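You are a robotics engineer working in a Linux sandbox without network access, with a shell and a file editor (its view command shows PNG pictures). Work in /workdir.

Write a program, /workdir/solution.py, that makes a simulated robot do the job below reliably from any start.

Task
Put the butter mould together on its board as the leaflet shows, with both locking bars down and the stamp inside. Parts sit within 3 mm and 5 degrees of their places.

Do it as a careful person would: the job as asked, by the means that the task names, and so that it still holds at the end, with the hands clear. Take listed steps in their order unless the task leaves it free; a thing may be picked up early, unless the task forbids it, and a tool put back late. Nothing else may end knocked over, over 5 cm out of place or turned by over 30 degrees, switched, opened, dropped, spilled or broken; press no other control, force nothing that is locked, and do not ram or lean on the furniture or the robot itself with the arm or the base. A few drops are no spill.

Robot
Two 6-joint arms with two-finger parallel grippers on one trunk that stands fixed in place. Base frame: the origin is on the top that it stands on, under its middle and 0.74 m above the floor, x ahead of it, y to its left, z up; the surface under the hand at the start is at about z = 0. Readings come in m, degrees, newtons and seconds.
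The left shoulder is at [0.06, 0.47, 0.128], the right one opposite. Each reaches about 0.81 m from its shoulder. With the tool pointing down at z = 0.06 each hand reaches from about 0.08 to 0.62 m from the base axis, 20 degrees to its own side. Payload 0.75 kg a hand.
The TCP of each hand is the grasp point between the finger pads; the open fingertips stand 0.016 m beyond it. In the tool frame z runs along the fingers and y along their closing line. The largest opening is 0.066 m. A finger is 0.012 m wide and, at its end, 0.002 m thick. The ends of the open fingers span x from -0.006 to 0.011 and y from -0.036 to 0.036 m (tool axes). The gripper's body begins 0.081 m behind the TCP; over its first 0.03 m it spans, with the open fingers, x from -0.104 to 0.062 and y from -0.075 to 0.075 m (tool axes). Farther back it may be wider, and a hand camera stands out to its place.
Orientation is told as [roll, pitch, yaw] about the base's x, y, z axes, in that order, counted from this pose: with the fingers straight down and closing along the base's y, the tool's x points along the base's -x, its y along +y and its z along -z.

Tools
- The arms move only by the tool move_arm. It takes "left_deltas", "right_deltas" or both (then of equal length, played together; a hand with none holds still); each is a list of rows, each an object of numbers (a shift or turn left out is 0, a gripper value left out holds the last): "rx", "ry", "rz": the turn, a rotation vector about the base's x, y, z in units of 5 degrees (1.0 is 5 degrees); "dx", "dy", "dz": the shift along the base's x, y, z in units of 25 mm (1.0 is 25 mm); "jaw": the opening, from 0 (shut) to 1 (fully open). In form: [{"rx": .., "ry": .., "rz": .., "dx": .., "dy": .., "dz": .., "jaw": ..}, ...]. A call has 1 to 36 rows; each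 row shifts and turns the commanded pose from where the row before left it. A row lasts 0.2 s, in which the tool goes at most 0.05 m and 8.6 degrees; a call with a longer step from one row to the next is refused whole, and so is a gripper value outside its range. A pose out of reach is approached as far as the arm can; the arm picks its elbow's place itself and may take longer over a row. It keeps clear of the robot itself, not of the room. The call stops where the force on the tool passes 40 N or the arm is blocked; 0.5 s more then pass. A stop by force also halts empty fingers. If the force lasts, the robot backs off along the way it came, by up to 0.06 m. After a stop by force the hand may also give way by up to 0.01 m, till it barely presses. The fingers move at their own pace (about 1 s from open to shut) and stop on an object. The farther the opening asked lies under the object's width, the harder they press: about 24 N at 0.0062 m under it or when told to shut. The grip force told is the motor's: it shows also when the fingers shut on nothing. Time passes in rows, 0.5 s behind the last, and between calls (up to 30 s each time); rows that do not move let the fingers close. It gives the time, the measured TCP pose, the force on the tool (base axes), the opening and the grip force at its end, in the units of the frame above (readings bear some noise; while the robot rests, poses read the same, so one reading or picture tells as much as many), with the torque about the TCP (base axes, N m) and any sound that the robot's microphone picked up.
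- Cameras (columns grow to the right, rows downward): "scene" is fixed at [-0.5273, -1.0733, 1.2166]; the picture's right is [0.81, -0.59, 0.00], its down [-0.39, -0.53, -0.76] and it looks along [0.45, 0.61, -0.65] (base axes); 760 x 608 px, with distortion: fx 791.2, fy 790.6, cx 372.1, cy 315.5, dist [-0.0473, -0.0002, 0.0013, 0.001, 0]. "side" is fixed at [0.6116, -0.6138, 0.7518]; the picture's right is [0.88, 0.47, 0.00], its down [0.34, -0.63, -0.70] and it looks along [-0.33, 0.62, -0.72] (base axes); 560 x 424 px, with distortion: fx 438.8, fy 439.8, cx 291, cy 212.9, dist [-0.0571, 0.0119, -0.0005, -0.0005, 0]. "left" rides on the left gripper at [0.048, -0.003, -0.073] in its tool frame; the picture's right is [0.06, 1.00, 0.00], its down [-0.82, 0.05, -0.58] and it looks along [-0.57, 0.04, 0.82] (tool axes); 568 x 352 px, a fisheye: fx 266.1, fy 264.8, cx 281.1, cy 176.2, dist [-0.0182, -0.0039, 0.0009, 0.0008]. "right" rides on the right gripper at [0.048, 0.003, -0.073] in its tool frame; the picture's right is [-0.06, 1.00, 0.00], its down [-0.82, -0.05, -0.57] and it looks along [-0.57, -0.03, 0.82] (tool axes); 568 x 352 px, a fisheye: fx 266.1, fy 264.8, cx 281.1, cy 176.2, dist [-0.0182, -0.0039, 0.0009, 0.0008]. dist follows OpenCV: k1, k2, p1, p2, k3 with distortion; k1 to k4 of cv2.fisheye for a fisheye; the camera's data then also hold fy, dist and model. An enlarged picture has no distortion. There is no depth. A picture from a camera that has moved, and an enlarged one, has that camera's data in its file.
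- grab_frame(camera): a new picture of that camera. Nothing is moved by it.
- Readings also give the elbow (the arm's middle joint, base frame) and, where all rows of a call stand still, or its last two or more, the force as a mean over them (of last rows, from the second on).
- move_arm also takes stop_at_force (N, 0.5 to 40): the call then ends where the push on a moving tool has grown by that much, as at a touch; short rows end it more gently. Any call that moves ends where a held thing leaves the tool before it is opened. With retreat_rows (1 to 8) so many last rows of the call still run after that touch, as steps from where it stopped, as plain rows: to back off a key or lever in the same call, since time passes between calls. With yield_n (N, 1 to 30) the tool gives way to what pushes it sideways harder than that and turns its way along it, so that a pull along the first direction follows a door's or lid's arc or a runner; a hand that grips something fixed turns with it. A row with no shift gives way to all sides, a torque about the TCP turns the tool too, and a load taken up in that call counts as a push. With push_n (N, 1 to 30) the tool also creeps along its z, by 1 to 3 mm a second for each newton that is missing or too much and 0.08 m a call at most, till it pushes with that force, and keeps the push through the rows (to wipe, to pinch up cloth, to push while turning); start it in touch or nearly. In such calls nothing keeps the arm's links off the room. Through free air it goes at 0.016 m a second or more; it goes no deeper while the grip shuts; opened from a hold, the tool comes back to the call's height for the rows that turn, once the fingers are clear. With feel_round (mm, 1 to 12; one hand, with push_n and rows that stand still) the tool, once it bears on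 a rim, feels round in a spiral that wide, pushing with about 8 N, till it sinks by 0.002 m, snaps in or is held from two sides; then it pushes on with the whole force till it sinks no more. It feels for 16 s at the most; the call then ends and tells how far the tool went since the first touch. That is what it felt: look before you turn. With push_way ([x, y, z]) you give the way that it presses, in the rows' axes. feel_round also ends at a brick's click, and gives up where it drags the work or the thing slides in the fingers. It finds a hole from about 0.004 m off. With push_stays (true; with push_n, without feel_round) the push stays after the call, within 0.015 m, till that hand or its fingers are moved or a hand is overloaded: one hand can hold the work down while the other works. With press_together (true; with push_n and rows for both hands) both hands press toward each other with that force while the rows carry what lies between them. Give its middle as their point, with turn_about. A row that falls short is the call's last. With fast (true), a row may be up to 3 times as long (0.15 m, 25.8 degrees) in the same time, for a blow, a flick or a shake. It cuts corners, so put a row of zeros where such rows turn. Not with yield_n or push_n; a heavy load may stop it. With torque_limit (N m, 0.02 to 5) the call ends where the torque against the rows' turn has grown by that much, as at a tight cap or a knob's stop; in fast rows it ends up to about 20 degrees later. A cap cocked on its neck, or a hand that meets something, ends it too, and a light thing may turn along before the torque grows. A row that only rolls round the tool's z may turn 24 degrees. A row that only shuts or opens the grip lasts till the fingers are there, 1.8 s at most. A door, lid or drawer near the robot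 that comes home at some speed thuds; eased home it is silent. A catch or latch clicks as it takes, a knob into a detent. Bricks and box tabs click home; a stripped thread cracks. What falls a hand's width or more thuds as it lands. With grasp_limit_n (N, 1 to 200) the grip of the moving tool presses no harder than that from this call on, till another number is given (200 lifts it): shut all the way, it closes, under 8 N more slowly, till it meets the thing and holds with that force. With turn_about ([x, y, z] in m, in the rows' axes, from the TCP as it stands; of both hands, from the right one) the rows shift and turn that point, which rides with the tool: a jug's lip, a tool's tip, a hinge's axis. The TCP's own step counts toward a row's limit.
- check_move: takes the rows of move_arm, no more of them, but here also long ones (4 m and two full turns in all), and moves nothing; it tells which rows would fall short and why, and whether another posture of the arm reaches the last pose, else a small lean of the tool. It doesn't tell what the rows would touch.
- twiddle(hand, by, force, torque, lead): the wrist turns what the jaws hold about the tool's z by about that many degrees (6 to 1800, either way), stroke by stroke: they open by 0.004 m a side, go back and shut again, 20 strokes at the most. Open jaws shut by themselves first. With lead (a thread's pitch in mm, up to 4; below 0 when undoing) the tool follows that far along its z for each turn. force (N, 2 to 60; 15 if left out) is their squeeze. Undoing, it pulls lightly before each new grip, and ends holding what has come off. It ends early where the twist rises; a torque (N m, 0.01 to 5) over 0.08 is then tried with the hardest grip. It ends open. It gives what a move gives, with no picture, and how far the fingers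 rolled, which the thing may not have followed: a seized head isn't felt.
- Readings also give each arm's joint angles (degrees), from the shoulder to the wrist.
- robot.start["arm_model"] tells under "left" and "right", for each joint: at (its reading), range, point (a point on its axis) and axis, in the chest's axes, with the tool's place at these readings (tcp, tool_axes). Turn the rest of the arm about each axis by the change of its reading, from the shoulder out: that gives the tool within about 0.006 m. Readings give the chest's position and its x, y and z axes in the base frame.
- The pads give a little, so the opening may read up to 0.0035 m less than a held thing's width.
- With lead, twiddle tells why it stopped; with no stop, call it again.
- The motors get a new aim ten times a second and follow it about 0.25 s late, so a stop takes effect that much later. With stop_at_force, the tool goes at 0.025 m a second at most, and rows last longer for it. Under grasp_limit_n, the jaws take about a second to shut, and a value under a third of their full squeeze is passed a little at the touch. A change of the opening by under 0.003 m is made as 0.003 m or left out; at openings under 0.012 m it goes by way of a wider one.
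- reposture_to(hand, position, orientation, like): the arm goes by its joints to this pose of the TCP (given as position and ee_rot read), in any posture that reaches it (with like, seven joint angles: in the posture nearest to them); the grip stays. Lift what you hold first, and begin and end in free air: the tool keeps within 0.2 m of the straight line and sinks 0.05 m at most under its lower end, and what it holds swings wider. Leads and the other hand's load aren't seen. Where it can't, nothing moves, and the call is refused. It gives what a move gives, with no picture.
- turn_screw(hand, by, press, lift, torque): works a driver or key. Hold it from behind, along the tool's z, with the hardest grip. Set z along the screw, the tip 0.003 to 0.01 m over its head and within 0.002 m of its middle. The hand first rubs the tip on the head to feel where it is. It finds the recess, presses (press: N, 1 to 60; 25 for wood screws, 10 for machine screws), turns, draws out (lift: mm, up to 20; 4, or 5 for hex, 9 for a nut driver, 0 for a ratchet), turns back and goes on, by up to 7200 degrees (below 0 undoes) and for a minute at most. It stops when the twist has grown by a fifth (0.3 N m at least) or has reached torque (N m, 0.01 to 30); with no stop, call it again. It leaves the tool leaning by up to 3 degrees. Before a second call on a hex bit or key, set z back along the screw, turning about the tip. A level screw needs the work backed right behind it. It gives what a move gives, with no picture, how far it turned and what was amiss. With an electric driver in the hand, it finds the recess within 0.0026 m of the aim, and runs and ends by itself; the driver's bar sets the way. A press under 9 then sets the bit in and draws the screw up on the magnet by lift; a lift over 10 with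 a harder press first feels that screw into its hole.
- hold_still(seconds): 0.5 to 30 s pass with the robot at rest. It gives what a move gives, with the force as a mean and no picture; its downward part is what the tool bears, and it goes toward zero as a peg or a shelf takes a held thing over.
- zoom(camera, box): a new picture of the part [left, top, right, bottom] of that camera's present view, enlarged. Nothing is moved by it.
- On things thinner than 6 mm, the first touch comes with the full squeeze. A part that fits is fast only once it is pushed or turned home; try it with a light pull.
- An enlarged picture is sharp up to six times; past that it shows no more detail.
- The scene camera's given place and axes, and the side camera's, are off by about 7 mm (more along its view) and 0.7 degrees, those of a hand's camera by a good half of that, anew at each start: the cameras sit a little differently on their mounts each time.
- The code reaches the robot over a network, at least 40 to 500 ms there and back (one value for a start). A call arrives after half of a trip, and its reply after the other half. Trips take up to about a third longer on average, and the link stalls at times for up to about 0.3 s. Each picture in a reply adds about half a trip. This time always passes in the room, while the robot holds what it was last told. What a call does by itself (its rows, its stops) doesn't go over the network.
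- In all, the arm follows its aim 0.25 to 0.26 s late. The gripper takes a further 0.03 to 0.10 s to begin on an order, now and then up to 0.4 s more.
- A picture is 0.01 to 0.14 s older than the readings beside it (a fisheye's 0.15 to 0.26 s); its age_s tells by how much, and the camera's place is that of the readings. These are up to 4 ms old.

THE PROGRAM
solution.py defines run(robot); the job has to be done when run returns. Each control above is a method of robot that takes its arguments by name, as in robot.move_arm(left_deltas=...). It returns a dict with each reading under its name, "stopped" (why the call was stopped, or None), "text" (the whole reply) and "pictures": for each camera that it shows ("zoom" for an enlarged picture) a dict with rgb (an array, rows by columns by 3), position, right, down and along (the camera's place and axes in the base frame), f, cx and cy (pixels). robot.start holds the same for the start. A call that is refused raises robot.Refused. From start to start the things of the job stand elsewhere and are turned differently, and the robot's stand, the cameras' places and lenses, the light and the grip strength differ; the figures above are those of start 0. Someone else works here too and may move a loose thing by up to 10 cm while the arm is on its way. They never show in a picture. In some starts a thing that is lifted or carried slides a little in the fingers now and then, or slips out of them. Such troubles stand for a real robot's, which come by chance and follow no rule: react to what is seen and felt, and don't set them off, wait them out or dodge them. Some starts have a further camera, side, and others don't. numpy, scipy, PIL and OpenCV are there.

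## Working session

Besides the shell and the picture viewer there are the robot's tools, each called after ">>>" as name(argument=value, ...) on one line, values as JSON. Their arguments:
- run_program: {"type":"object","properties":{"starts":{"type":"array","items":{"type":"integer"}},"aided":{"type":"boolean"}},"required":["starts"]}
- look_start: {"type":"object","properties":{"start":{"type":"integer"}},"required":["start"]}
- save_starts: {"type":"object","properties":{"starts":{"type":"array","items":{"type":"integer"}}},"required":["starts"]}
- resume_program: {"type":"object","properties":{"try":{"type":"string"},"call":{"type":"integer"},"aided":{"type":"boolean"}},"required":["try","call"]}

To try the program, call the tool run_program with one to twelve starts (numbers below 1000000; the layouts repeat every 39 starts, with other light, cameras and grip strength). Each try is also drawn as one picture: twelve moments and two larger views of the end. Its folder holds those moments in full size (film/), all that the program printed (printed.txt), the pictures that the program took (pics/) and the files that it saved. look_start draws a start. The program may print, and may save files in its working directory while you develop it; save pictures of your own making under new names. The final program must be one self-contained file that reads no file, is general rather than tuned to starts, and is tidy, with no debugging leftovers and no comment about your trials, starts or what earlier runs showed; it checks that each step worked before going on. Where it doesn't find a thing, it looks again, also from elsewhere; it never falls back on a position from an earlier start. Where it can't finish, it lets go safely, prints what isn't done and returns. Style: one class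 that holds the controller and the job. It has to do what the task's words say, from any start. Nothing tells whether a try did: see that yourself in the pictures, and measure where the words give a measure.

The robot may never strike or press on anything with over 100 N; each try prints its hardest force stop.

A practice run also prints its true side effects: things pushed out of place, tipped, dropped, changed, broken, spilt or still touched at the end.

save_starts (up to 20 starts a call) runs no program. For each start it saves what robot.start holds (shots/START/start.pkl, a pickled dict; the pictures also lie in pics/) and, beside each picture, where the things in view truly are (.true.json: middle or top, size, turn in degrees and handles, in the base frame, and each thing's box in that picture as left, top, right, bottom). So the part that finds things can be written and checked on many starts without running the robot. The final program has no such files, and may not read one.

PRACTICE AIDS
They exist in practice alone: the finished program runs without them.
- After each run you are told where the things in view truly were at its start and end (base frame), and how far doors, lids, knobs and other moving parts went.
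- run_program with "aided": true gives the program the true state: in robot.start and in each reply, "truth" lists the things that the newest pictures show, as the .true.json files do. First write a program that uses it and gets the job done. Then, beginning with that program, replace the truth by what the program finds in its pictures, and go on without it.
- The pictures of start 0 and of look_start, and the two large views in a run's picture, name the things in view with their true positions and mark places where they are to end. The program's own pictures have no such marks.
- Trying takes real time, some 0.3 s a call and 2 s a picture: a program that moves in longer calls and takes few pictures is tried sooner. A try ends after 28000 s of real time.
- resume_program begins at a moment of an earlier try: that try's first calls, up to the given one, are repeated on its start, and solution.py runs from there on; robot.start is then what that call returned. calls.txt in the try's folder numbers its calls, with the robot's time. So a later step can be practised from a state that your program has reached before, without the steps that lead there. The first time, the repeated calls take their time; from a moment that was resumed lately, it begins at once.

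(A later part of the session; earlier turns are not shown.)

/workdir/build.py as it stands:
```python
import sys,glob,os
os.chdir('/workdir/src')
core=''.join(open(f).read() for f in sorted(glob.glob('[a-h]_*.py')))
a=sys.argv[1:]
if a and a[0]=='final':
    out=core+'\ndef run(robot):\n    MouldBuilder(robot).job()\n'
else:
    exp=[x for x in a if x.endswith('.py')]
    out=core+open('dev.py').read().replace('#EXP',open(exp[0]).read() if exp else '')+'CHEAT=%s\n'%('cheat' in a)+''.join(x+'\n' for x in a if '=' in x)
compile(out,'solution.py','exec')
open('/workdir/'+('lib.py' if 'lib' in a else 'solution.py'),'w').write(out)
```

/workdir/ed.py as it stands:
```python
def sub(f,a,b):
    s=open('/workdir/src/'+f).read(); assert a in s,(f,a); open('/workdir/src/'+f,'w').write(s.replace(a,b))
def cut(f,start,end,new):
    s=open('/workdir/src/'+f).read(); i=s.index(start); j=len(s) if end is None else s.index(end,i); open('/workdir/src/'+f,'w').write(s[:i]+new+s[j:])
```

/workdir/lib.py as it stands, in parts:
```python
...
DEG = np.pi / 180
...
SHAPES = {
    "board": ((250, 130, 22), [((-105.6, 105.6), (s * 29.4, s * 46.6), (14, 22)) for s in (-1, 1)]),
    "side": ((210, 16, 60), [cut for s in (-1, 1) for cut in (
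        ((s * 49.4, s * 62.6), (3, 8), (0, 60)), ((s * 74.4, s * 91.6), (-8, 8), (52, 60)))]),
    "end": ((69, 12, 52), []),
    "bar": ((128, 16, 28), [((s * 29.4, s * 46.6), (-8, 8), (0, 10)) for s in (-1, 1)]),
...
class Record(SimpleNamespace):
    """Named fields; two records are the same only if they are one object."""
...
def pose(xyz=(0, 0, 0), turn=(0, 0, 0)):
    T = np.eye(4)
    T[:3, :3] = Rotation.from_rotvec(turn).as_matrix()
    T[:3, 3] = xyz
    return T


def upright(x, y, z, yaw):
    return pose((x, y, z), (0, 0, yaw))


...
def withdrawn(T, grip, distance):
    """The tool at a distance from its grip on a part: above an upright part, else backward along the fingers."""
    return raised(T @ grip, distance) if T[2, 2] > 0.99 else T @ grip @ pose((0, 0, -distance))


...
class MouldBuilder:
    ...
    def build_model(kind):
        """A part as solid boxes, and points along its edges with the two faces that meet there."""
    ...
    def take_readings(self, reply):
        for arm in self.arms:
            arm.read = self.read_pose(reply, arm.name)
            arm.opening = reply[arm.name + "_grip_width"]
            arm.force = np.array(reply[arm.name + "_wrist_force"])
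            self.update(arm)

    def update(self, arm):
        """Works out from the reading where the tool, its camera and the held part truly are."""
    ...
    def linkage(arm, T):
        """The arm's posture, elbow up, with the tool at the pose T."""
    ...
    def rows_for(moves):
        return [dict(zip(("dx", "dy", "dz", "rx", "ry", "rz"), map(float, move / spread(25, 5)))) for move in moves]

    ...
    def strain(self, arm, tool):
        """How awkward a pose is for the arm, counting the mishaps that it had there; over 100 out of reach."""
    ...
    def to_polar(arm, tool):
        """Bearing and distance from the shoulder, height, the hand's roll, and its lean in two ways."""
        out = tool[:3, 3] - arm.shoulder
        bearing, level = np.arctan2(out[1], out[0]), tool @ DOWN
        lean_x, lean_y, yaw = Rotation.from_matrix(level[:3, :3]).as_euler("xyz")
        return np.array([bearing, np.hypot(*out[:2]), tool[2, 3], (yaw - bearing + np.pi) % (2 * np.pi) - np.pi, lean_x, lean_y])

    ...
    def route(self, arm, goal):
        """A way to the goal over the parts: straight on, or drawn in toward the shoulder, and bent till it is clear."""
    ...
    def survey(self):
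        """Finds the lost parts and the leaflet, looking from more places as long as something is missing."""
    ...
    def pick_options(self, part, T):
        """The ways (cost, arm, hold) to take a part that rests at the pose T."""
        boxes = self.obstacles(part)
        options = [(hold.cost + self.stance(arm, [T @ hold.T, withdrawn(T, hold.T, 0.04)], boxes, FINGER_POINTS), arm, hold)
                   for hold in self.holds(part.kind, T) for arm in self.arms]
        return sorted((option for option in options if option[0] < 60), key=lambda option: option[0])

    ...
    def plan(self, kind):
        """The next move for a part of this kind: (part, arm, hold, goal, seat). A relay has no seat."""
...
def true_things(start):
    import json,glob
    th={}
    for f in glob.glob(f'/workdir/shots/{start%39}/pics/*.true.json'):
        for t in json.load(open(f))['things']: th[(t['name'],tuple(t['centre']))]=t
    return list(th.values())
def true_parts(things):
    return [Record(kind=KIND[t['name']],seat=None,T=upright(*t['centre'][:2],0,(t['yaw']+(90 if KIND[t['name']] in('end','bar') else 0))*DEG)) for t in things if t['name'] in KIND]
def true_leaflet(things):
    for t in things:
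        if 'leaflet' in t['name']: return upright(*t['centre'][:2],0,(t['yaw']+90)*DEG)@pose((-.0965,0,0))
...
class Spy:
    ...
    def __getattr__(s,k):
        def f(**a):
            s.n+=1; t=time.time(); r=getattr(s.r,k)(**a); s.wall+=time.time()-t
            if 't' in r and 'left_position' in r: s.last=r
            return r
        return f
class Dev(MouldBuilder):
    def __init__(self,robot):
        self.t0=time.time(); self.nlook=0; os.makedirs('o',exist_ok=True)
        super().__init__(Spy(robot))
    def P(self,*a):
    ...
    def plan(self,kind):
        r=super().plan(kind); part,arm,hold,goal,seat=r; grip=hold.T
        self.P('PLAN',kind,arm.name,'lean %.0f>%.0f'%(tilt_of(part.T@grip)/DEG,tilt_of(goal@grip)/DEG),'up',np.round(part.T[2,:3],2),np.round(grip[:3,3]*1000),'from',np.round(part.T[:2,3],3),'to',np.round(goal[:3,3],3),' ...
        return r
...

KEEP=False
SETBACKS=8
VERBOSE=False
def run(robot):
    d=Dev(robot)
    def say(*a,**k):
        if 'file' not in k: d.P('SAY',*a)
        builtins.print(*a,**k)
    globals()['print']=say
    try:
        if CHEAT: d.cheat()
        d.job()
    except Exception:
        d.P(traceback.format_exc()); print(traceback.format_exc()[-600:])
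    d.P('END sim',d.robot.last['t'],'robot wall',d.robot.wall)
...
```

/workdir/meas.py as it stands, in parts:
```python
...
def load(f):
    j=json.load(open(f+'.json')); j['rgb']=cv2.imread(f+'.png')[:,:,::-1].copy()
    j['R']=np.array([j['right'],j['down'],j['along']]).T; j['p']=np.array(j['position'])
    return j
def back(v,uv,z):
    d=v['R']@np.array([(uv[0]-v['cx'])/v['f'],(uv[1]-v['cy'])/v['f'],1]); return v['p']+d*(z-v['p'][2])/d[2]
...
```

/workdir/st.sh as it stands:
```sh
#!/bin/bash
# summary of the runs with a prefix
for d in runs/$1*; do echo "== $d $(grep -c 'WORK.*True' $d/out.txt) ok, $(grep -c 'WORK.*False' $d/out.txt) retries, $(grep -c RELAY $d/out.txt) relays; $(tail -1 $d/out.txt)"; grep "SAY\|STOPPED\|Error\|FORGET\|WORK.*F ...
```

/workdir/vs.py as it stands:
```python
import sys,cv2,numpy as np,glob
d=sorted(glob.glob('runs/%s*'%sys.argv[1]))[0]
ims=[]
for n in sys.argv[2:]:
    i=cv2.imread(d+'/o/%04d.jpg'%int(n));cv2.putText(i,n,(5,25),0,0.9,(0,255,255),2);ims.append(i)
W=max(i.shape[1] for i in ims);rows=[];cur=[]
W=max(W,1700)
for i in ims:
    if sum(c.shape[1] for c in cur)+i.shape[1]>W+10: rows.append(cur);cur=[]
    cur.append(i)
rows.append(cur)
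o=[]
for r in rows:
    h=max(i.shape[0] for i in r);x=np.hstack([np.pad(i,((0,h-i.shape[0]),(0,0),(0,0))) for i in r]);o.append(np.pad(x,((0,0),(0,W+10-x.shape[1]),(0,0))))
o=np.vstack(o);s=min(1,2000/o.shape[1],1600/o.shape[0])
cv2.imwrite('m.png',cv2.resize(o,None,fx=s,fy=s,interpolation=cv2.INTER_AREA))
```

>>> run_program(starts=[46,100,101,102,104,105,106,107,108,109,110,111])

```text
start 46: the program ran to its end; ended at 925 s after 606 calls; force stops 0; side effects: none; picture: runs/021_start46/film.png
truly, at the start (base frame, m): mould board middle [0.162, 0.08, 0.011], turned -89.0 degrees; grooved mould side middle [-0.127, 0.076, 0.03], turned 54.0 degrees; mould end middle [0.045, -0.119, 0.026], turned -65.0 degrees; notched locking bar middle [0.225, -0.379, 0.014], turned 25.0 degrees; grooved mould side middle [0.279, 0.2, 0.03], turned -83.0 degrees; mould end middle [-0.044, -0.269, 0.026], turned -77.0 degrees; notched locking bar middle [0.193, -0.148, 0.014], turned 16.0 degrees; butter stamp middle [0.009, 0.218, 0.042], turned -102.0 degrees; mould leaflet middle [0.439, -0.018, 0.133], turned -89.0 degrees
truly, at the end (base frame, m): mould board middle [0.164, 0.083, 0.011], turned -89.0 degrees; grooved mould side middle [0.202, 0.085, 0.044], turned 92.0 degrees; mould end middle [0.163, 0.139, 0.048], turned 92.0 degrees; notched locking bar middle [0.186, -0.172, 0.064], turned -40.0 degrees; grooved mould side middle [0.126, 0.082, 0.044], turned -88.0 degrees; mould end middle [0.166, 0.027, 0.048], turned 92.0 degrees; notched locking bar middle [0.166, 0.0, 0.07], turned -88.0 degrees; butter stamp middle [0.009, 0.218, 0.042], turned -102.0 degrees
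Looking again: the bar is not where it was.
Looking again: the right arm finds no way.
Looking again: the right arm finds no way.
Looking again: the right arm finds no way.
Looking again: the right arm finds no way.
Looking again: the right arm finds no way.
Looking again: the right arm finds no way.
Looking again: the right arm finds no way.
Looking again: the right arm finds no way.
Looking again: the right arm finds no way.
Looking again: the right arm finds no way.
Looking again: the right arm finds no way.
Looking again: the right arm finds no way.
Looking again: the right arm finds no way.
Giving up: too many setbacks. Not in place: bar, stamp.

start 100: the program ran to its end; ended at 833 s after 693 calls; force stops 0; side effects: none; picture: runs/021_start100/film.png
truly, at the start (base frame, m): mould board middle [0.253, 0.001, 0.011], turned -109.0 degrees; grooved mould side middle [0.2, 0.245, 0.03], turned 35.0 degrees; mould end middle [0.143, -0.176, 0.026], turned -104.0 degrees; notched locking bar middle [0.412, -0.114, 0.014], turned -6.0 degrees; grooved mould side middle [0.339, 0.306, 0.03], turned 87.0 degrees; mould end middle [0.261, -0.177, 0.026], turned -95.0 degrees; notched locking bar middle [0.275, -0.349, 0.014], turned 122.0 degrees; butter stamp middle [0.451, 0.279, 0.042], turned -134.0 degrees; mould leaflet middle [0.613, -0.057, 0.133], turned -93.0 degrees
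truly, at the end (base frame, m): mould board middle [0.254, 0.003, 0.011], turned -109.0 degrees; grooved mould side middle [0.218, 0.015, 0.044], turned -109.0 degrees; mould end middle [0.236, -0.05, 0.048], turned -109.0 degrees; notched locking bar middle [0.281, 0.081, 0.07], turned -109.0 degrees; grooved mould side middle [0.29, -0.009, 0.044], turned 71.0 degrees; mould end middle [0.272, 0.056, 0.048], turned -109.0 degrees; notched locking bar middle [0.227, -0.076, 0.07], turned 71.0 degrees; butter stamp middle [0.254, 0.003, 0.064], turned 71.0 degrees
Looking again: the bar slipped out of the fingers.
Looking again: the bar slipped out of the fingers.
Looking again: the bar slipped out of the fingers.
Looking again: the bar slipped out of the fingers.
Looking again: the stamp slipped out of the fingers.
The mould is put together.

start 101: the program ran to its end; ended at 794 s after 603 calls; force stops 0; side effects: none; picture: runs/021_start101/film.png
truly, at the start (base frame, m): mould board middle [0.237, -0.139, 0.011], turned 160.0 degrees; grooved mould side middle [0.155, 0.281, 0.03], turned -10.0 degrees; mould end middle [0.17, -0.315, 0.026], turned -73.0 degrees; notched locking bar middle [0.426, -0.464, 0.014], turned -37.0 degrees; grooved mould side middle [0.289, 0.098, 0.03], turned 67.0 degrees; mould end middle [0.303, -0.322, 0.026], turned -69.0 degrees; notched locking bar middle [0.469, -0.354, 0.014], turned -94.0 degrees; butter stamp middle [0.435, 0.192, 0.042], turned -122.0 degrees; mould leaflet middle [0.586, -0.112, 0.133], turned -87.0 degrees
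truly, at the end (base frame, m): mould board middle [0.235, -0.143, 0.011], turned 160.0 degrees; grooved mould side middle [0.247, -0.107, 0.044], turned 160.0 degrees; mould end middle [0.182, -0.124, 0.048], turned -20.0 degrees; notched locking bar middle [0.157, -0.115, 0.07], turned -20.0 degrees; grooved mould side middle [0.222, -0.179, 0.044], turned -20.0 degrees; mould end middle [0.288, -0.162, 0.048], turned 160.0 degrees; notched locking bar middle [0.312, -0.171, 0.07], turned 160.0 degrees; butter stamp middle [0.234, -0.144, 0.064], turned -20.0 degrees
Looking again: the end slipped out of the fingers.
Looking again: the end slipped out of the fingers.
Looking again: the bar is not where it was.
The mould is put together.

start 102: the program ran to its end; ended at 571 s after 483 calls; force stops 0; side effects: none; picture: runs/021_start102/film.png
truly, at the start (base frame, m): mould board middle [0.199, 0.022, 0.011], turned 94.0 degrees; grooved mould side middle [0.251, 0.362, 0.03], turned -89.0 degrees; mould end middle [0.21, -0.157, 0.026], turned -123.0 degrees; notched locking bar middle [0.338, -0.029, 0.014], turned -166.0 degrees; grooved mould side middle [0.444, 0.402, 0.03], turned 175.0 degrees; mould end middle [0.318, -0.198, 0.026], turned -101.0 degrees; notched locking bar middle [0.142, -0.218, 0.014], turned -1.0 degrees; butter stamp middle [0.487, 0.256, 0.042], turned 45.0 degrees; mould leaflet middle [0.54, -0.06, 0.133], turned -79.0 degrees
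truly, at the end (base frame, m): mould board middle [0.201, 0.021, 0.011], turned 95.0 degrees; grooved mould side middle [0.163, 0.018, 0.044], turned -85.0 degrees; mould end middle [0.197, 0.077, 0.048], turned -85.0 degrees; notched locking bar middle [0.208, -0.061, 0.07], turned 95.0 degrees; grooved mould side middle [0.239, 0.024, 0.044], turned 95.0 degrees; mould end middle [0.206, -0.035, 0.048], turned -85.0 degrees; notched locking bar middle [0.194, 0.104, 0.07], turned -85.0 degrees; butter stamp middle [0.2, 0.022, 0.064], turned -86.0 degrees
Looking again: the right arm finds no way.
The mould is put together.

start 104: the program ran to its end; ended at 368 s after 425 calls; force stops 0; side effects: none; picture: runs/021_start104/film.png
truly, at the start (base frame, m): mould board middle [0.186, -0.031, 0.011], turned -95.0 degrees; grooved mould side middle [0.175, 0.268, 0.03], turned 126.0 degrees; mould end middle [0.187, -0.224, 0.026], turned -89.0 degrees; notched locking bar middle [0.366, -0.065, 0.014], turned 76.0 degrees; grooved mould side middle [0.46, 0.3, 0.03], turned -89.0 degrees; mould end middle [0.247, -0.286, 0.026], turned -108.0 degrees; notched locking bar middle [0.357, -0.224, 0.014], turned 131.0 degrees; butter stamp middle [0.356, 0.064, 0.042], turned -158.0 degrees; mould leaflet middle [0.64, 0.009, 0.133], turned -89.0 degrees
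truly, at the end (base frame, m): mould board middle [0.185, -0.029, 0.011], turned -95.0 degrees; grooved mould side middle [0.223, -0.032, 0.044], turned 85.0 degrees; mould end middle [0.18, -0.085, 0.048], turned -95.0 degrees; notched locking bar middle [0.192, 0.053, 0.07], turned 85.0 degrees; grooved mould side middle [0.147, -0.025, 0.044], turned -95.0 degrees; mould end middle [0.19, 0.027, 0.048], turned -95.0 degrees; notched locking bar middle [0.177, -0.112, 0.07], turned 85.0 degrees; butter stamp middle [0.185, -0.029, 0.064], turned 85.0 degrees
Looking again: the board is not where it was.
Looking again: the stamp is not where it was.
The mould is put together.

start 105: the program ran to its end; ended at 401 s after 375 calls; force stops 0; side effects: none; picture: runs/021_start105/film.png
truly, at the start (base frame, m): mould board middle [0.219, -0.001, 0.011], turned 9.0 degrees; grooved mould side middle [0.253, 0.372, 0.03], turned 78.0 degrees; mould end middle [0.339, -0.123, 0.026], turned -86.0 degrees; notched locking bar middle [0.441, 0.044, 0.014], turned 113.0 degrees; grooved mould side middle [0.177, 0.192, 0.03], turned 11.0 degrees; mould end middle [0.255, -0.138, 0.026], turned -109.0 degrees; notched locking bar middle [0.388, -0.352, 0.014], turned 10.0 degrees; butter stamp middle [0.512, 0.34, 0.042], turned 13.0 degrees; mould leaflet middle [0.633, -0.018, 0.133], turned -86.0 degrees
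truly, at the end (base frame, m): mould board middle [0.218, 0.0, 0.011], turned 9.0 degrees; grooved mould side middle [0.212, 0.038, 0.044], turned -171.0 degrees; mould end middle [0.162, -0.008, 0.048], turned 9.0 degrees; notched locking bar middle [0.299, 0.013, 0.07], turned 9.0 degrees; grooved mould side middle [0.224, -0.037, 0.044], turned 9.0 degrees; mould end middle [0.273, 0.009, 0.048], turned 9.0 degrees; notched locking bar middle [0.135, -0.012, 0.07], turned 9.0 degrees; butter stamp middle [0.216, 0.001, 0.064], turned 9.0 degrees
The mould is put together.

start 106: the program ran to its end; ended at 433 s after 454 calls; force stops 0; side effects: none; picture: runs/021_start106/film.png
truly, at the start (base frame, m): mould board middle [0.23, 0.105, 0.011], turned -162.0 degrees; grooved mould side middle [0.26, 0.435, 0.03], turned 89.0 degrees; mould end middle [0.349, -0.047, 0.026], turned -63.0 degrees; notched locking bar middle [0.366, -0.2, 0.014], turned 148.0 degrees; grooved mould side middle [0.33, 0.42, 0.03], turned -97.0 degrees; mould end middle [0.246, -0.236, 0.026], turned -69.0 degrees; notched locking bar middle [0.418, -0.325, 0.014], turned -65.0 degrees; butter stamp middle [0.411, 0.311, 0.042], turned -91.0 degrees; mould leaflet middle [0.622, 0.108, 0.133], turned -87.0 degrees
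truly, at the end (base frame, m): mould board middle [0.223, 0.107, 0.011], turned -162.0 degrees; grooved mould side middle [0.211, 0.144, 0.044], turned -162.0 degrees; mould end middle [0.169, 0.091, 0.048], turned 18.0 degrees; notched locking bar middle [0.302, 0.133, 0.07], turned 18.0 degrees; grooved mould side middle [0.234, 0.071, 0.044], turned 18.0 degrees; mould end middle [0.275, 0.125, 0.048], turned -162.0 degrees; notched locking bar middle [0.143, 0.083, 0.07], turned 18.0 degrees; butter stamp middle [0.221, 0.108, 0.064], turned -163.0 degrees
The mould is put together.

start 107: the program ran to its end; ended at 355 s after 420 calls; force stops 0; side effects: none; picture: runs/021_start107/film.png
truly, at the start (base frame, m): mould board middle [0.239, -0.007, 0.011], turned -173.0 degrees; grooved mould side middle [0.209, 0.269, 0.03], turned -49.0 degrees; mould end middle [0.228, -0.322, 0.026], turned -86.0 degrees; notched locking bar middle [0.363, -0.269, 0.014], turned 180.0 degrees; grooved mould side middle [0.374, 0.22, 0.03], turned -100.0 degrees; mould end middle [0.314, -0.397, 0.026], turned -80.0 degrees; notched locking bar middle [0.361, -0.162, 0.014], turned -94.0 degrees; butter stamp middle [0.498, 0.107, 0.042], turned 146.0 degrees; mould leaflet middle [0.588, -0.196, 0.133], turned -88.0 degrees
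truly, at the end (base frame, m): mould board middle [0.24, -0.008, 0.011], turned -173.0 degrees; grooved mould side middle [0.235, 0.03, 0.044], turned -173.0 degrees; mould end middle [0.295, -0.002, 0.048], turned 6.0 degrees; notched locking bar middle [0.158, -0.018, 0.07], turned -174.0 degrees; grooved mould side middle [0.244, -0.046, 0.044], turned 7.0 degrees; mould end middle [0.184, -0.015, 0.048], turned 6.0 degrees; notched locking bar middle [0.322, 0.002, 0.07], turned 7.0 degrees; butter stamp middle [0.241, -0.008, 0.064], turned -173.0 degrees; mould leaflet middle [0.588, -0.196, 0.133], turned -88.0 degrees
Looking again: the stamp is not where it was.
The mould is put together.

start 108: the program ran to its end; ended at 332 s after 362 calls; force stops 0; side effects: none; picture: runs/021_start108/film.png
truly, at the start (base frame, m): mould board middle [0.189, -0.065, 0.011], turned -102.0 degrees; grooved mould side middle [0.381, -0.054, 0.03], turned -52.0 degrees; mould end middle [0.335, -0.18, 0.026], turned -81.0 degrees; notched locking bar middle [0.41, -0.277, 0.014], turned -122.0 degrees; grooved mould side middle [0.389, 0.27, 0.03], turned 87.0 degrees; mould end middle [0.114, -0.271, 0.026], turned -126.0 degrees; notched locking bar middle [0.24, -0.27, 0.014], turned 90.0 degrees; butter stamp middle [0.167, 0.151, 0.042], turned 43.0 degrees; mould leaflet middle [0.632, -0.025, 0.133], turned -94.0 degrees
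truly, at the end (base frame, m): mould board middle [0.188, -0.069, 0.011], turned -102.0 degrees; grooved mould side middle [0.151, -0.061, 0.044], turned -102.0 degrees; mould end middle [0.176, -0.124, 0.048], turned -102.0 degrees; notched locking bar middle [0.206, 0.012, 0.07], turned -102.0 degrees; grooved mould side middle [0.226, -0.078, 0.044], turned 78.0 degrees; mould end middle [0.2, -0.015, 0.048], turned 78.0 degrees; notched locking bar middle [0.171, -0.151, 0.07], turned 78.0 degrees; butter stamp middle [0.189, -0.068, 0.064], turned 78.0 degrees
The mould is put together.

start 109: the program ran to its end; ended at 444 s after 451 calls; force stops 0; side effects: none; picture: runs/021_start109/film.png
truly, at the start (base frame, m): mould board middle [0.31, 0.121, 0.011], turned -164.0 degrees; grooved mould side middle [0.07, 0.154, 0.03], turned 110.0 degrees; mould end middle [0.106, -0.057, 0.026], turned -92.0 degrees; notched locking bar middle [0.241, -0.255, 0.014], turned 99.0 degrees; grooved mould side middle [0.227, 0.367, 0.03], turned 104.0 degrees; mould end middle [0.194, -0.162, 0.026], turned -63.0 degrees; notched locking bar middle [0.291, -0.074, 0.014], turned -30.0 degrees; butter stamp middle [0.336, 0.415, 0.042], turned -98.0 degrees; mould leaflet middle [0.586, 0.094, 0.133], turned -89.0 degrees
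truly, at the end (base frame, m): mould board middle [0.309, 0.121, 0.011], turned -164.0 degrees; grooved mould side middle [0.299, 0.158, 0.044], turned -164.0 degrees; mould end middle [0.255, 0.106, 0.048], turned -164.0 degrees; notched locking bar middle [0.389, 0.143, 0.07], turned 16.0 degrees; grooved mould side middle [0.319, 0.084, 0.044], turned 16.0 degrees; mould end middle [0.363, 0.137, 0.048], turned 16.0 degrees; notched locking bar middle [0.229, 0.099, 0.07], turned 16.0 degrees; butter stamp middle [0.309, 0.12, 0.064], turned -164.0 degrees
The mould is put together.

start 110: the program ran to its end; ended at 425 s after 411 calls; force stops 0; side effects: none; picture: runs/021_start110/film.png
truly, at the start (base frame, m): mould board middle [0.245, -0.05, 0.011], turned -14.0 degrees; grooved mould side middle [0.213, 0.368, 0.03], turned -143.0 degrees; mould end middle [0.289, -0.188, 0.026], turned -70.0 degrees; notched locking bar middle [0.58, -0.216, 0.014], turned -137.0 degrees; grooved mould side middle [0.191, 0.183, 0.03], turned 31.0 degrees; mould end middle [0.219, -0.231, 0.026], turned -95.0 degrees; notched locking bar middle [0.474, -0.088, 0.014], turned -171.0 degrees; butter stamp middle [0.415, 0.138, 0.042], turned 27.0 degrees; mould leaflet middle [0.634, 0.083, 0.133], turned -86.0 degrees
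truly, at the end (base frame, m): mould board middle [0.246, -0.05, 0.011], turned -14.0 degrees; grooved mould side middle [0.238, -0.087, 0.044], turned -14.0 degrees; mould end middle [0.193, -0.036, 0.048], turned -14.0 degrees; notched locking bar middle [0.328, -0.07, 0.07], turned -14.0 degrees; grooved mould side middle [0.256, -0.013, 0.044], turned 166.0 degrees; mould end middle [0.301, -0.063, 0.048], turned -14.0 degrees; notched locking bar middle [0.166, -0.031, 0.07], turned -14.0 degrees; butter stamp middle [0.247, -0.049, 0.064], turned -13.0 degrees
Looking again: the board is not where it was.
The mould is put together.

start 111: the program ran to its end; ended at 464 s after 493 calls; force stops 0; side effects: none; picture: runs/021_start111/film.png
truly, at the start (base frame, m): mould board middle [0.269, 0.043, 0.011], turned -10.0 degrees; grooved mould side middle [0.47, 0.207, 0.03], turned -96.0 degrees; mould end middle [0.173, -0.172, 0.026], turned -112.0 degrees; notched locking bar middle [0.38, -0.175, 0.014], turned -73.0 degrees; grooved mould side middle [0.15, 0.255, 0.03], turned -55.0 degrees; mould end middle [0.313, -0.259, 0.026], turned -131.0 degrees; notched locking bar middle [0.337, -0.344, 0.014], turned 88.0 degrees; butter stamp middle [0.326, 0.186, 0.042], turned -170.0 degrees; mould leaflet middle [0.63, 0.02, 0.133], turned -90.0 degrees
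truly, at the end (base frame, m): mould board middle [0.266, 0.042, 0.011], turned -10.0 degrees; grooved mould side middle [0.272, 0.08, 0.044], turned 170.0 degrees; mould end middle [0.321, 0.032, 0.048], turned 170.0 degrees; notched locking bar middle [0.184, 0.056, 0.07], turned -10.0 degrees; grooved mould side middle [0.259, 0.004, 0.044], turned -10.0 degrees; mould end middle [0.21, 0.052, 0.048], turned -10.0 degrees; notched locking bar middle [0.347, 0.028, 0.07], turned 170.0 degrees; butter stamp middle [0.264, 0.043, 0.064], turned 170.0 degrees
Looking again: the stamp slipped out of the fingers.
The mould is put together.
```

```bash
cd /workdir; grep -v "look \|step\|RELEASE" runs/021_start46/out.txt | cut -c1-175 | sed -n '1,48p'; ./st.sh 021 0
```

```text
  12   96 SCAN sssllrrxxx lost [] bo(164,76,91) ba(195,-152,106) en(-42,-273,13) si(-126,72,54) si(281,196,-83) st(11,214,77) ba(226,-384,115) en(47,-123,25)
  13  102 PLAN side left lean 0>0 up [-0. -0.  1.] [ 0.  0. 41.] from [0.281 0.196] to [0.126 0.075 0.014] 
  50  164 WORK side True calls 15
  58  175 PLAN side left lean 8>8 up [ 0. -0.  1.] [ 0.  0. 41.] from [-0.126  0.072] to [0.201 0.077 0.014] 
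  96  241 WORK side True calls 16
 104  253 PLAN end right lean 0>0 up [ 0. -0.  1.] [ 0.  0. 38.] from [-0.042 -0.273] to [0.164 0.021 0.022] 
 161  352 WORK end True calls 34
 169  364 PLAN end right lean 8>8 up [-0. -0.  1.] [ 0.  0. 38.] from [ 0.047 -0.123] to [-0.16  -0.004  0.   ] RELAY
 202  422 SETDOWN [-0.004  0.002  1.   ] low -0.4 [-0.3 -2.1  5.3]
 207  428 PLAN end left lean 0>0 up [-0. -0.  1.] [ 0.  0. 38.] from [-0.159 -0.002] to [0.162 0.132 0.022] 
 275  552 WORK end True calls 39
 283  567 PLAN bar right lean 0>0 up [ 0. -0.  1.] [ 0.  0. 25.] from [ 0.195 -0.152] to [ 0.167 -0.004  0.056] 
 355  727 WORK bar False calls 50
 380  772 WORK bar True calls 16
 388  786 PLAN bar right lean 0>0 up [ 0. -0.  1.] [ 0.  0. 25.] from [ 0.226 -0.384] to [-0.172  0.     0.   ] RELAY
 393  796 FORGET bar [ 0.226 -0.384  0.   ]
 393  796 SAY Looking again: the bar is not where it was.
 407  818 SCAN rrssssllxxx lost [] bo(166,78,92) st(11,213,77) ba(321,-367,108 up[ 0. -1. -0.])
 407  826 PLAN bar right lean 34>56 up [ 0. -1. -0.] [-9. -7. 14.] from [ 0.321 -0.367] to [ 0.18  -0.188  0.064] RELAY
 439  881 SETDOWN [-1.     0.006 -0.002] low -0.3 [ 0.3 -1.7  5.6]
 444  892 PLAN bar right lean 50>40 up [-1.  0. -0.] [ 0.  0. 25.] from [ 0.179 -0.188] to [-0.208  0.072  0.   ] RELAY
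 447  904 SAY Looking again: the right arm finds no way.
 458  929 SCAN sssllrrxxx lost [] bo(166,79,91) st(11,213,77) ba(179,-187,-58 up[-1. -0. -0.])
 458  936 PLAN bar right lean 50>40 up [-1. -0. -0.] [ 0.  0. 25.] from [ 0.179 -0.187] to [-0.196  0.112  0.   ] RELAY
 461  949 SAY Looking again: the right arm finds no way.
 471  971 SCAN sssllrrxxx lost [] bo(166,79,91) st(11,213,77) ba(178,-187,-81 up[-1. -0. -0.])
 471  991 PLAN bar right lean 50>40 up [-1. -0. -0.] [ 0.  0. 25.] from [ 0.178 -0.187] to [-0.212 -0.04   0.   ] RELAY
 474 1015 SAY Looking again: the right arm finds no way.
 484 1033 SCAN sssllrrxxx lost [] bo(166,79,91) st(11,213,77) ba(178,-187,-66 up[-1. -0. -0.])
 484 1040 PLAN bar right lean 50>40 up [-1. -0. -0.] [ 0.  0. 25.] from [ 0.178 -0.187] to [-0.196  0.12   0.   ] RELAY
 487 1054 SAY Looking again: the right arm finds no way.
 497 1071 SCAN sssllrrxxx lost [] bo(166,79,91) st(11,213,77) ba(178,-187,-61 up[-1. -0. -0.])
 497 1089 PLAN bar right lean 50>40 up [-1. -0. -0.] [ 0.  0. 25.] from [ 0.178 -0.187] to [-0.224  0.012  0.   ] RELAY
 500 1109 SAY Looking again: the right arm finds no way.
 510 1127 SCAN sssllrrxxx lost [] bo(166,79,91) st(11,213,77) ba(178,-187,-60 up[-1. -0. -0.])
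 510 1133 PLAN bar right lean 50>40 up [-1. -0. -0.] [ 0.  0. 25.] from [ 0.178 -0.187] to [-0.196  0.088  0.   ] RELAY
 513 1161 SAY Looking again: the right arm finds no way.
 523 1179 SCAN sssllrrxxx lost [] bo(166,79,91) st(11,213,77) ba(178,-187,-58 up[-1. -0. -0.])
 523 1185 PLAN bar right lean 50>40 up [-1. -0. -0.] [ 0.  0. 25.] from [ 0.178 -0.187] to [-0.232  0.044  0.   ] RELAY
 526 1203 SAY Looking again: the right arm finds no way.
 536 1221 SCAN sssllrrxxx lost [] bo(166,79,91) st(11,213,77) ba(178,-187,-63 up[-1. -0. -0.])
 536 1249 PLAN bar right lean 50>40 up [-1. -0. -0.] [ 0.  0. 25.] from [ 0.178 -0.187] to [-0.2   0.14  0.  ] RELAY
 539 1285 SAY Looking again: the right arm finds no way.
 549 1303 SCAN sssllrrxxx lost [] bo(166,79,91) st(11,213,77) ba(178,-187,-66 up[-1. -0. -0.])
 549 1333 PLAN bar right lean 50>40 up [-1. -0. -0.] [ 0.  0. 25.] from [ 0.178 -0.187] to [-0.204  0.072  0.   ] RELAY
 552 1364 SAY Looking again: the right arm finds no way.
 562 1381 SCAN sssllrrxxx lost [] bo(166,79,91) st(11,213,77) ba(178,-187,-65 up[-1. -0. -0.])
 562 1387 PLAN bar right lean 50>40 up [-1. -0. -0.] [ 0.  0. 25.] from [ 0.178 -0.187] to [-0.228  0.076  0.   ] RELAY
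== runs/021_start100 7 ok, 0 retries, 9 relays;  693 1364 END sim 832.400 robot wall 1139.204
== runs/021_start101 7 ok, 0 retries, 5 relays;  603 1216 END sim 794.100 robot wall 1066.636
== runs/021_start102 7 ok, 1 retries, 1 relays;  483  993 END sim 570.400 robot wall 840.910
== runs/021_start104 7 ok, 0 retries, 0 relays;  425  718 END sim 368.300 robot wall 594.037
== runs/021_start105 7 ok, 0 retries, 0 relays;  375  706 END sim 401.100 robot wall 597.199
== runs/021_start106 7 ok, 0 retries, 2 relays;  454  768 END sim 433.100 robot wall 666.564
== runs/021_start107 7 ok, 0 retries, 0 relays;  420  674 END sim 354.900 robot wall 568.299
== runs/021_start108 7 ok, 0 retries, 0 relays;  362  601 END sim 331.900 robot wall 499.921
== runs/021_start109 7 ok, 0 retries, 2 relays;  451  782 END sim 443.900 robot wall 682.736
== runs/021_start110 7 ok, 0 retries, 0 relays;  411  764 END sim 424.900 robot wall 647.543
== runs/021_start111 9 ok, 0 retries, 0 relays;  493  852 END sim 464.000 robot wall 728.775
== runs/021_start46 5 ok, 1 retries, 16 relays;  606 1619 END sim 924.700 robot wall 1135.301
```

View /workdir/runs/021_start46/film.png

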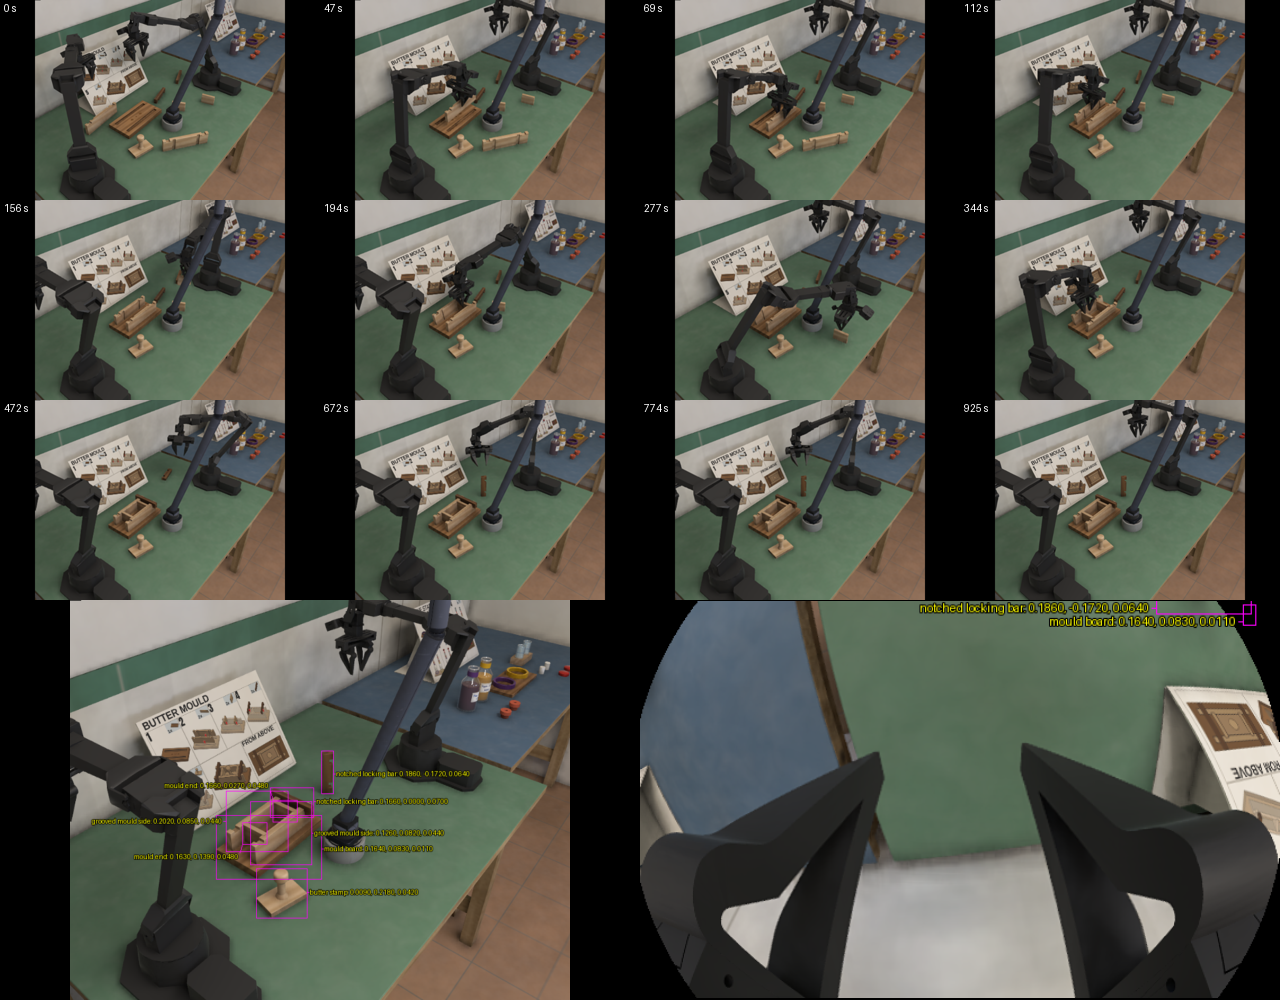

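```bash
cd /workdir && python3 - <<'E'
from ed import *
sub('dev.py','''            if 't' in r and 'left_position' in r: s.last=r
''','''            if 't' in r and 'left_position' in r: s.last=r
            m=re.search(r'[^\\n]*\\(row \\d+:[^\\n]*',r.get('text',''))
            if m and 'stretched' not in m[0]: open('out.txt','a').write('%4d      SHORT %s %d rows: %s\\n'%(s.n,k,len(list(a.values())[0]),re.sub(r'(, \\d+){3,}',' ..',m[0])[:200]))
''')
sub('dev.py','''        r=super().plan(kind);''','''        pickle.dump({k:v for k,v in vars(self).items() if k not in ('robot','t0','models')},open('o/state_%d.pkl'%self.robot.n,'wb'))
        r=super().plan(kind);''')
sub('dev.py','''    d=Dev(robot)
''','''    if RESUME:
        d=Dev.__new__(Dev); vars(d).update(pickle.load(open('/workdir/runs/%s/o/state_%d.pkl'%RESUME,'rb'))); os.makedirs('o',exist_ok=True)
        d.robot=Spy(robot); d.robot.n=RESUME[1]; d.t0=time.time(); d.models={k:d.build_model(k) for k in SHAPES}; d.find_mount=lambda arm:None
        first=[1]; survey=d.survey; back=d.draw_back
        d.draw_back=lambda:None if first else back()
        d.survey=lambda:first.pop() if first else survey()
    else: d=Dev(robot)
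''')
sub('dev.py','KEEP=False\n','KEEP=False\nRESUME=None\n')
E
cat > src/dev_exp7.py <<'E'
def run(robot):
    class R: start=pickle.load(open('/workdir/shots/7/start.pkl','rb'))
    m=MouldBuilder(R); m.robot=robot; m.take_readings(robot.hold_still(seconds=0.5))
    th=true_things(7); ps=true_parts(th); m.board=[p for p in ps if p.kind=='board'][0]; m.leaflet=true_leaflet(th); m.lost=[]; m.wall=upright(0.6,0,0,0)
    bar=Record(kind='bar',seat=None,T=upright(0.179,-0.188,0.064,-40*DEG+np.pi/2)@pose(turn=(0,np.pi/2,0)))
    m.parts=[m.board,bar]
    for turn in (0,):
        for c,arm,hold in m.pick_options(bar,bar.T)[:3]:
            goal=withdrawn(bar.T,hold.T,0.085)
            tools=m.route(arm,goal)
            checked = tools[::-(len(tools) // 36 + 1)][::-1]
            reads=[arm.read]+checked
            text=robot.check_move(**{arm.name+'_deltas':m.rows_for(map(twist,reads,reads[1:]))})['text']
            print(round(c),arm.name,len(checked),re.sub(r'(, \d+){3,}',' ..',text))
            if 'row 'in text and '(' in text:
              for t in checked[::3]:
                l=m.linkage(arm,t); print('  ',np.round(m.to_polar(arm,t)*[1/DEG,1000,1000,1/DEG,1/DEG,1/DEG]),'bend %.0f roll %.0f'%(l.bend/DEG,l.roll/DEG),round(m.strain(arm,t)))
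E
python3 build.py lib && cat lib.py src/dev_exp7.py > solution.py; python3 vs.py 021_start46 393 407; sed -n '/ 388  786/,/ 407  818/p' runs/021_start46/out.txt; awk '$1>385 && $1<396' runs/021_start46/sends.txt
```

```text
 388  786   look r 2 d [ -0.13  -0.17   0.93 |  0.25   0.17  -0.03]  bo0.99 ba0.97 en0.91 si0.92 si0.98 en0.87
 388  786 PLAN bar right lean 0>0 up [ 0. -0.  1.] [ 0.  0. 25.] from [ 0.226 -0.384] to [-0.172  0.     0.   ] RELAY
 391  793   look r 1 d [  1.91  -0.43  -1.56 |  0.20  -0.36   0.60]  bo0.99 ba1.00
 393  796   look r 1 d [  0.00   0.00   0.00 |  0.00   0.00   0.00]  ba0.00
 393  796 FORGET bar [ 0.226 -0.384  0.   ]
 393  796 SAY Looking again: the bar is not where it was.
 407  818 SCAN rrssssllxxx lost [] bo(166,78,92) st(11,213,77) ba(321,-367,108 up[ 0. -1. -0.])
386 r 6 -0.04 -0.57 -7.26 0.53 8.82 -2.31 161.1 4.3 127.4 0.1 0.6 -1.6 0.0259
390 r 25 -93.65 -14.67 12.87 -12.42 17.44 -200.53 230.3 -372.3 117.1 0.4 0.5 0.3 0.0458
392 r 4 0.61 1.5 7.4 -1.43 -10.75 1.37 224.1 -378.2 78.5 1.2 1.0 1.0 0.0308
394 r 1 0.01 -0.05 0.16 0.1 -0.23 0.06 223.8 -378.0 77.9 1.2 0.4 0.6 0.0409
395 r 11 -0.02 -2.52 -16.8 0.04 19.32 -0.42 224.6 -377.6 173.3 0.3 -0.2 -1.0 0.0409
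```

>>> resume_program(try="021_start46", call=444)

```text
start 46: the program ran to its end; ended at 524 s after 4 calls; force stops 0; side effects: none; picture: runs/022_start46/film.png
truly, at the start (base frame, m): mould board middle [0.162, 0.08, 0.011], turned -89.0 degrees; grooved mould side middle [-0.127, 0.076, 0.03], turned 54.0 degrees; mould end middle [0.045, -0.119, 0.026], turned -65.0 degrees; notched locking bar middle [0.225, -0.379, 0.014], turned 25.0 degrees; grooved mould side middle [0.279, 0.2, 0.03], turned -83.0 degrees; mould end middle [-0.044, -0.269, 0.026], turned -77.0 degrees; notched locking bar middle [0.193, -0.148, 0.014], turned 16.0 degrees; butter stamp middle [0.009, 0.218, 0.042], turned -102.0 degrees; mould leaflet middle [0.439, -0.018, 0.133], turned -89.0 degrees
truly, at the end (base frame, m): mould board middle [0.164, 0.083, 0.011], turned -89.0 degrees; grooved mould side middle [0.202, 0.085, 0.044], turned 92.0 degrees; mould end middle [0.163, 0.139, 0.048], turned 92.0 degrees; notched locking bar middle [0.186, -0.172, 0.064], turned -40.0 degrees; grooved mould side middle [0.126, 0.082, 0.044], turned -88.0 degrees; mould end middle [0.166, 0.027, 0.048], turned 92.0 degrees; notched locking bar middle [0.166, 0.0, 0.07], turned -88.0 degrees; butter stamp middle [0.009, 0.218, 0.042], turned -102.0 degrees; mould leaflet middle [0.439, -0.018, 0.133], turned -89.0 degrees
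6 right 25 every row is in reach
8 right 20 every row is in reach
9 right 27 right hand would fall short: row 27 (row 27: joint 5 at its end (1 is at the shoulder); short by 0.018 m and 7.0 degrees; no clear posture reaches the last pose from here; it does with the tool turned by [6.0, 8.0, -11.0] degrees about the base axes)
   [ 56. 294. 115. -97.  -3.  50.] bend 84 roll -49 0
   [ 51. 243. 170. -84.  -7.  35.] bend 94 roll -56 0
   [  51.  212.  170. -102.    3.   35.] bend 84 roll -64 0
   [ 55. 205. 170. -80.   3.  33.] bend 91 roll -49 0
   [ 58. 198. 170. -57.   4.  32.] bend 96 roll -34 0
   [ 62. 192. 170. -34.   4.  30.] bend 99 roll -20 0
   [ 64. 221. 170. -19.   6.  30.] bend 101 roll -11 0
   [ 64. 324. 170. -19.   8.  33.] bend 107 roll -14 0
   [ 64. 393. 153. -17.   7.  40.] bend 120 roll -16 0
```

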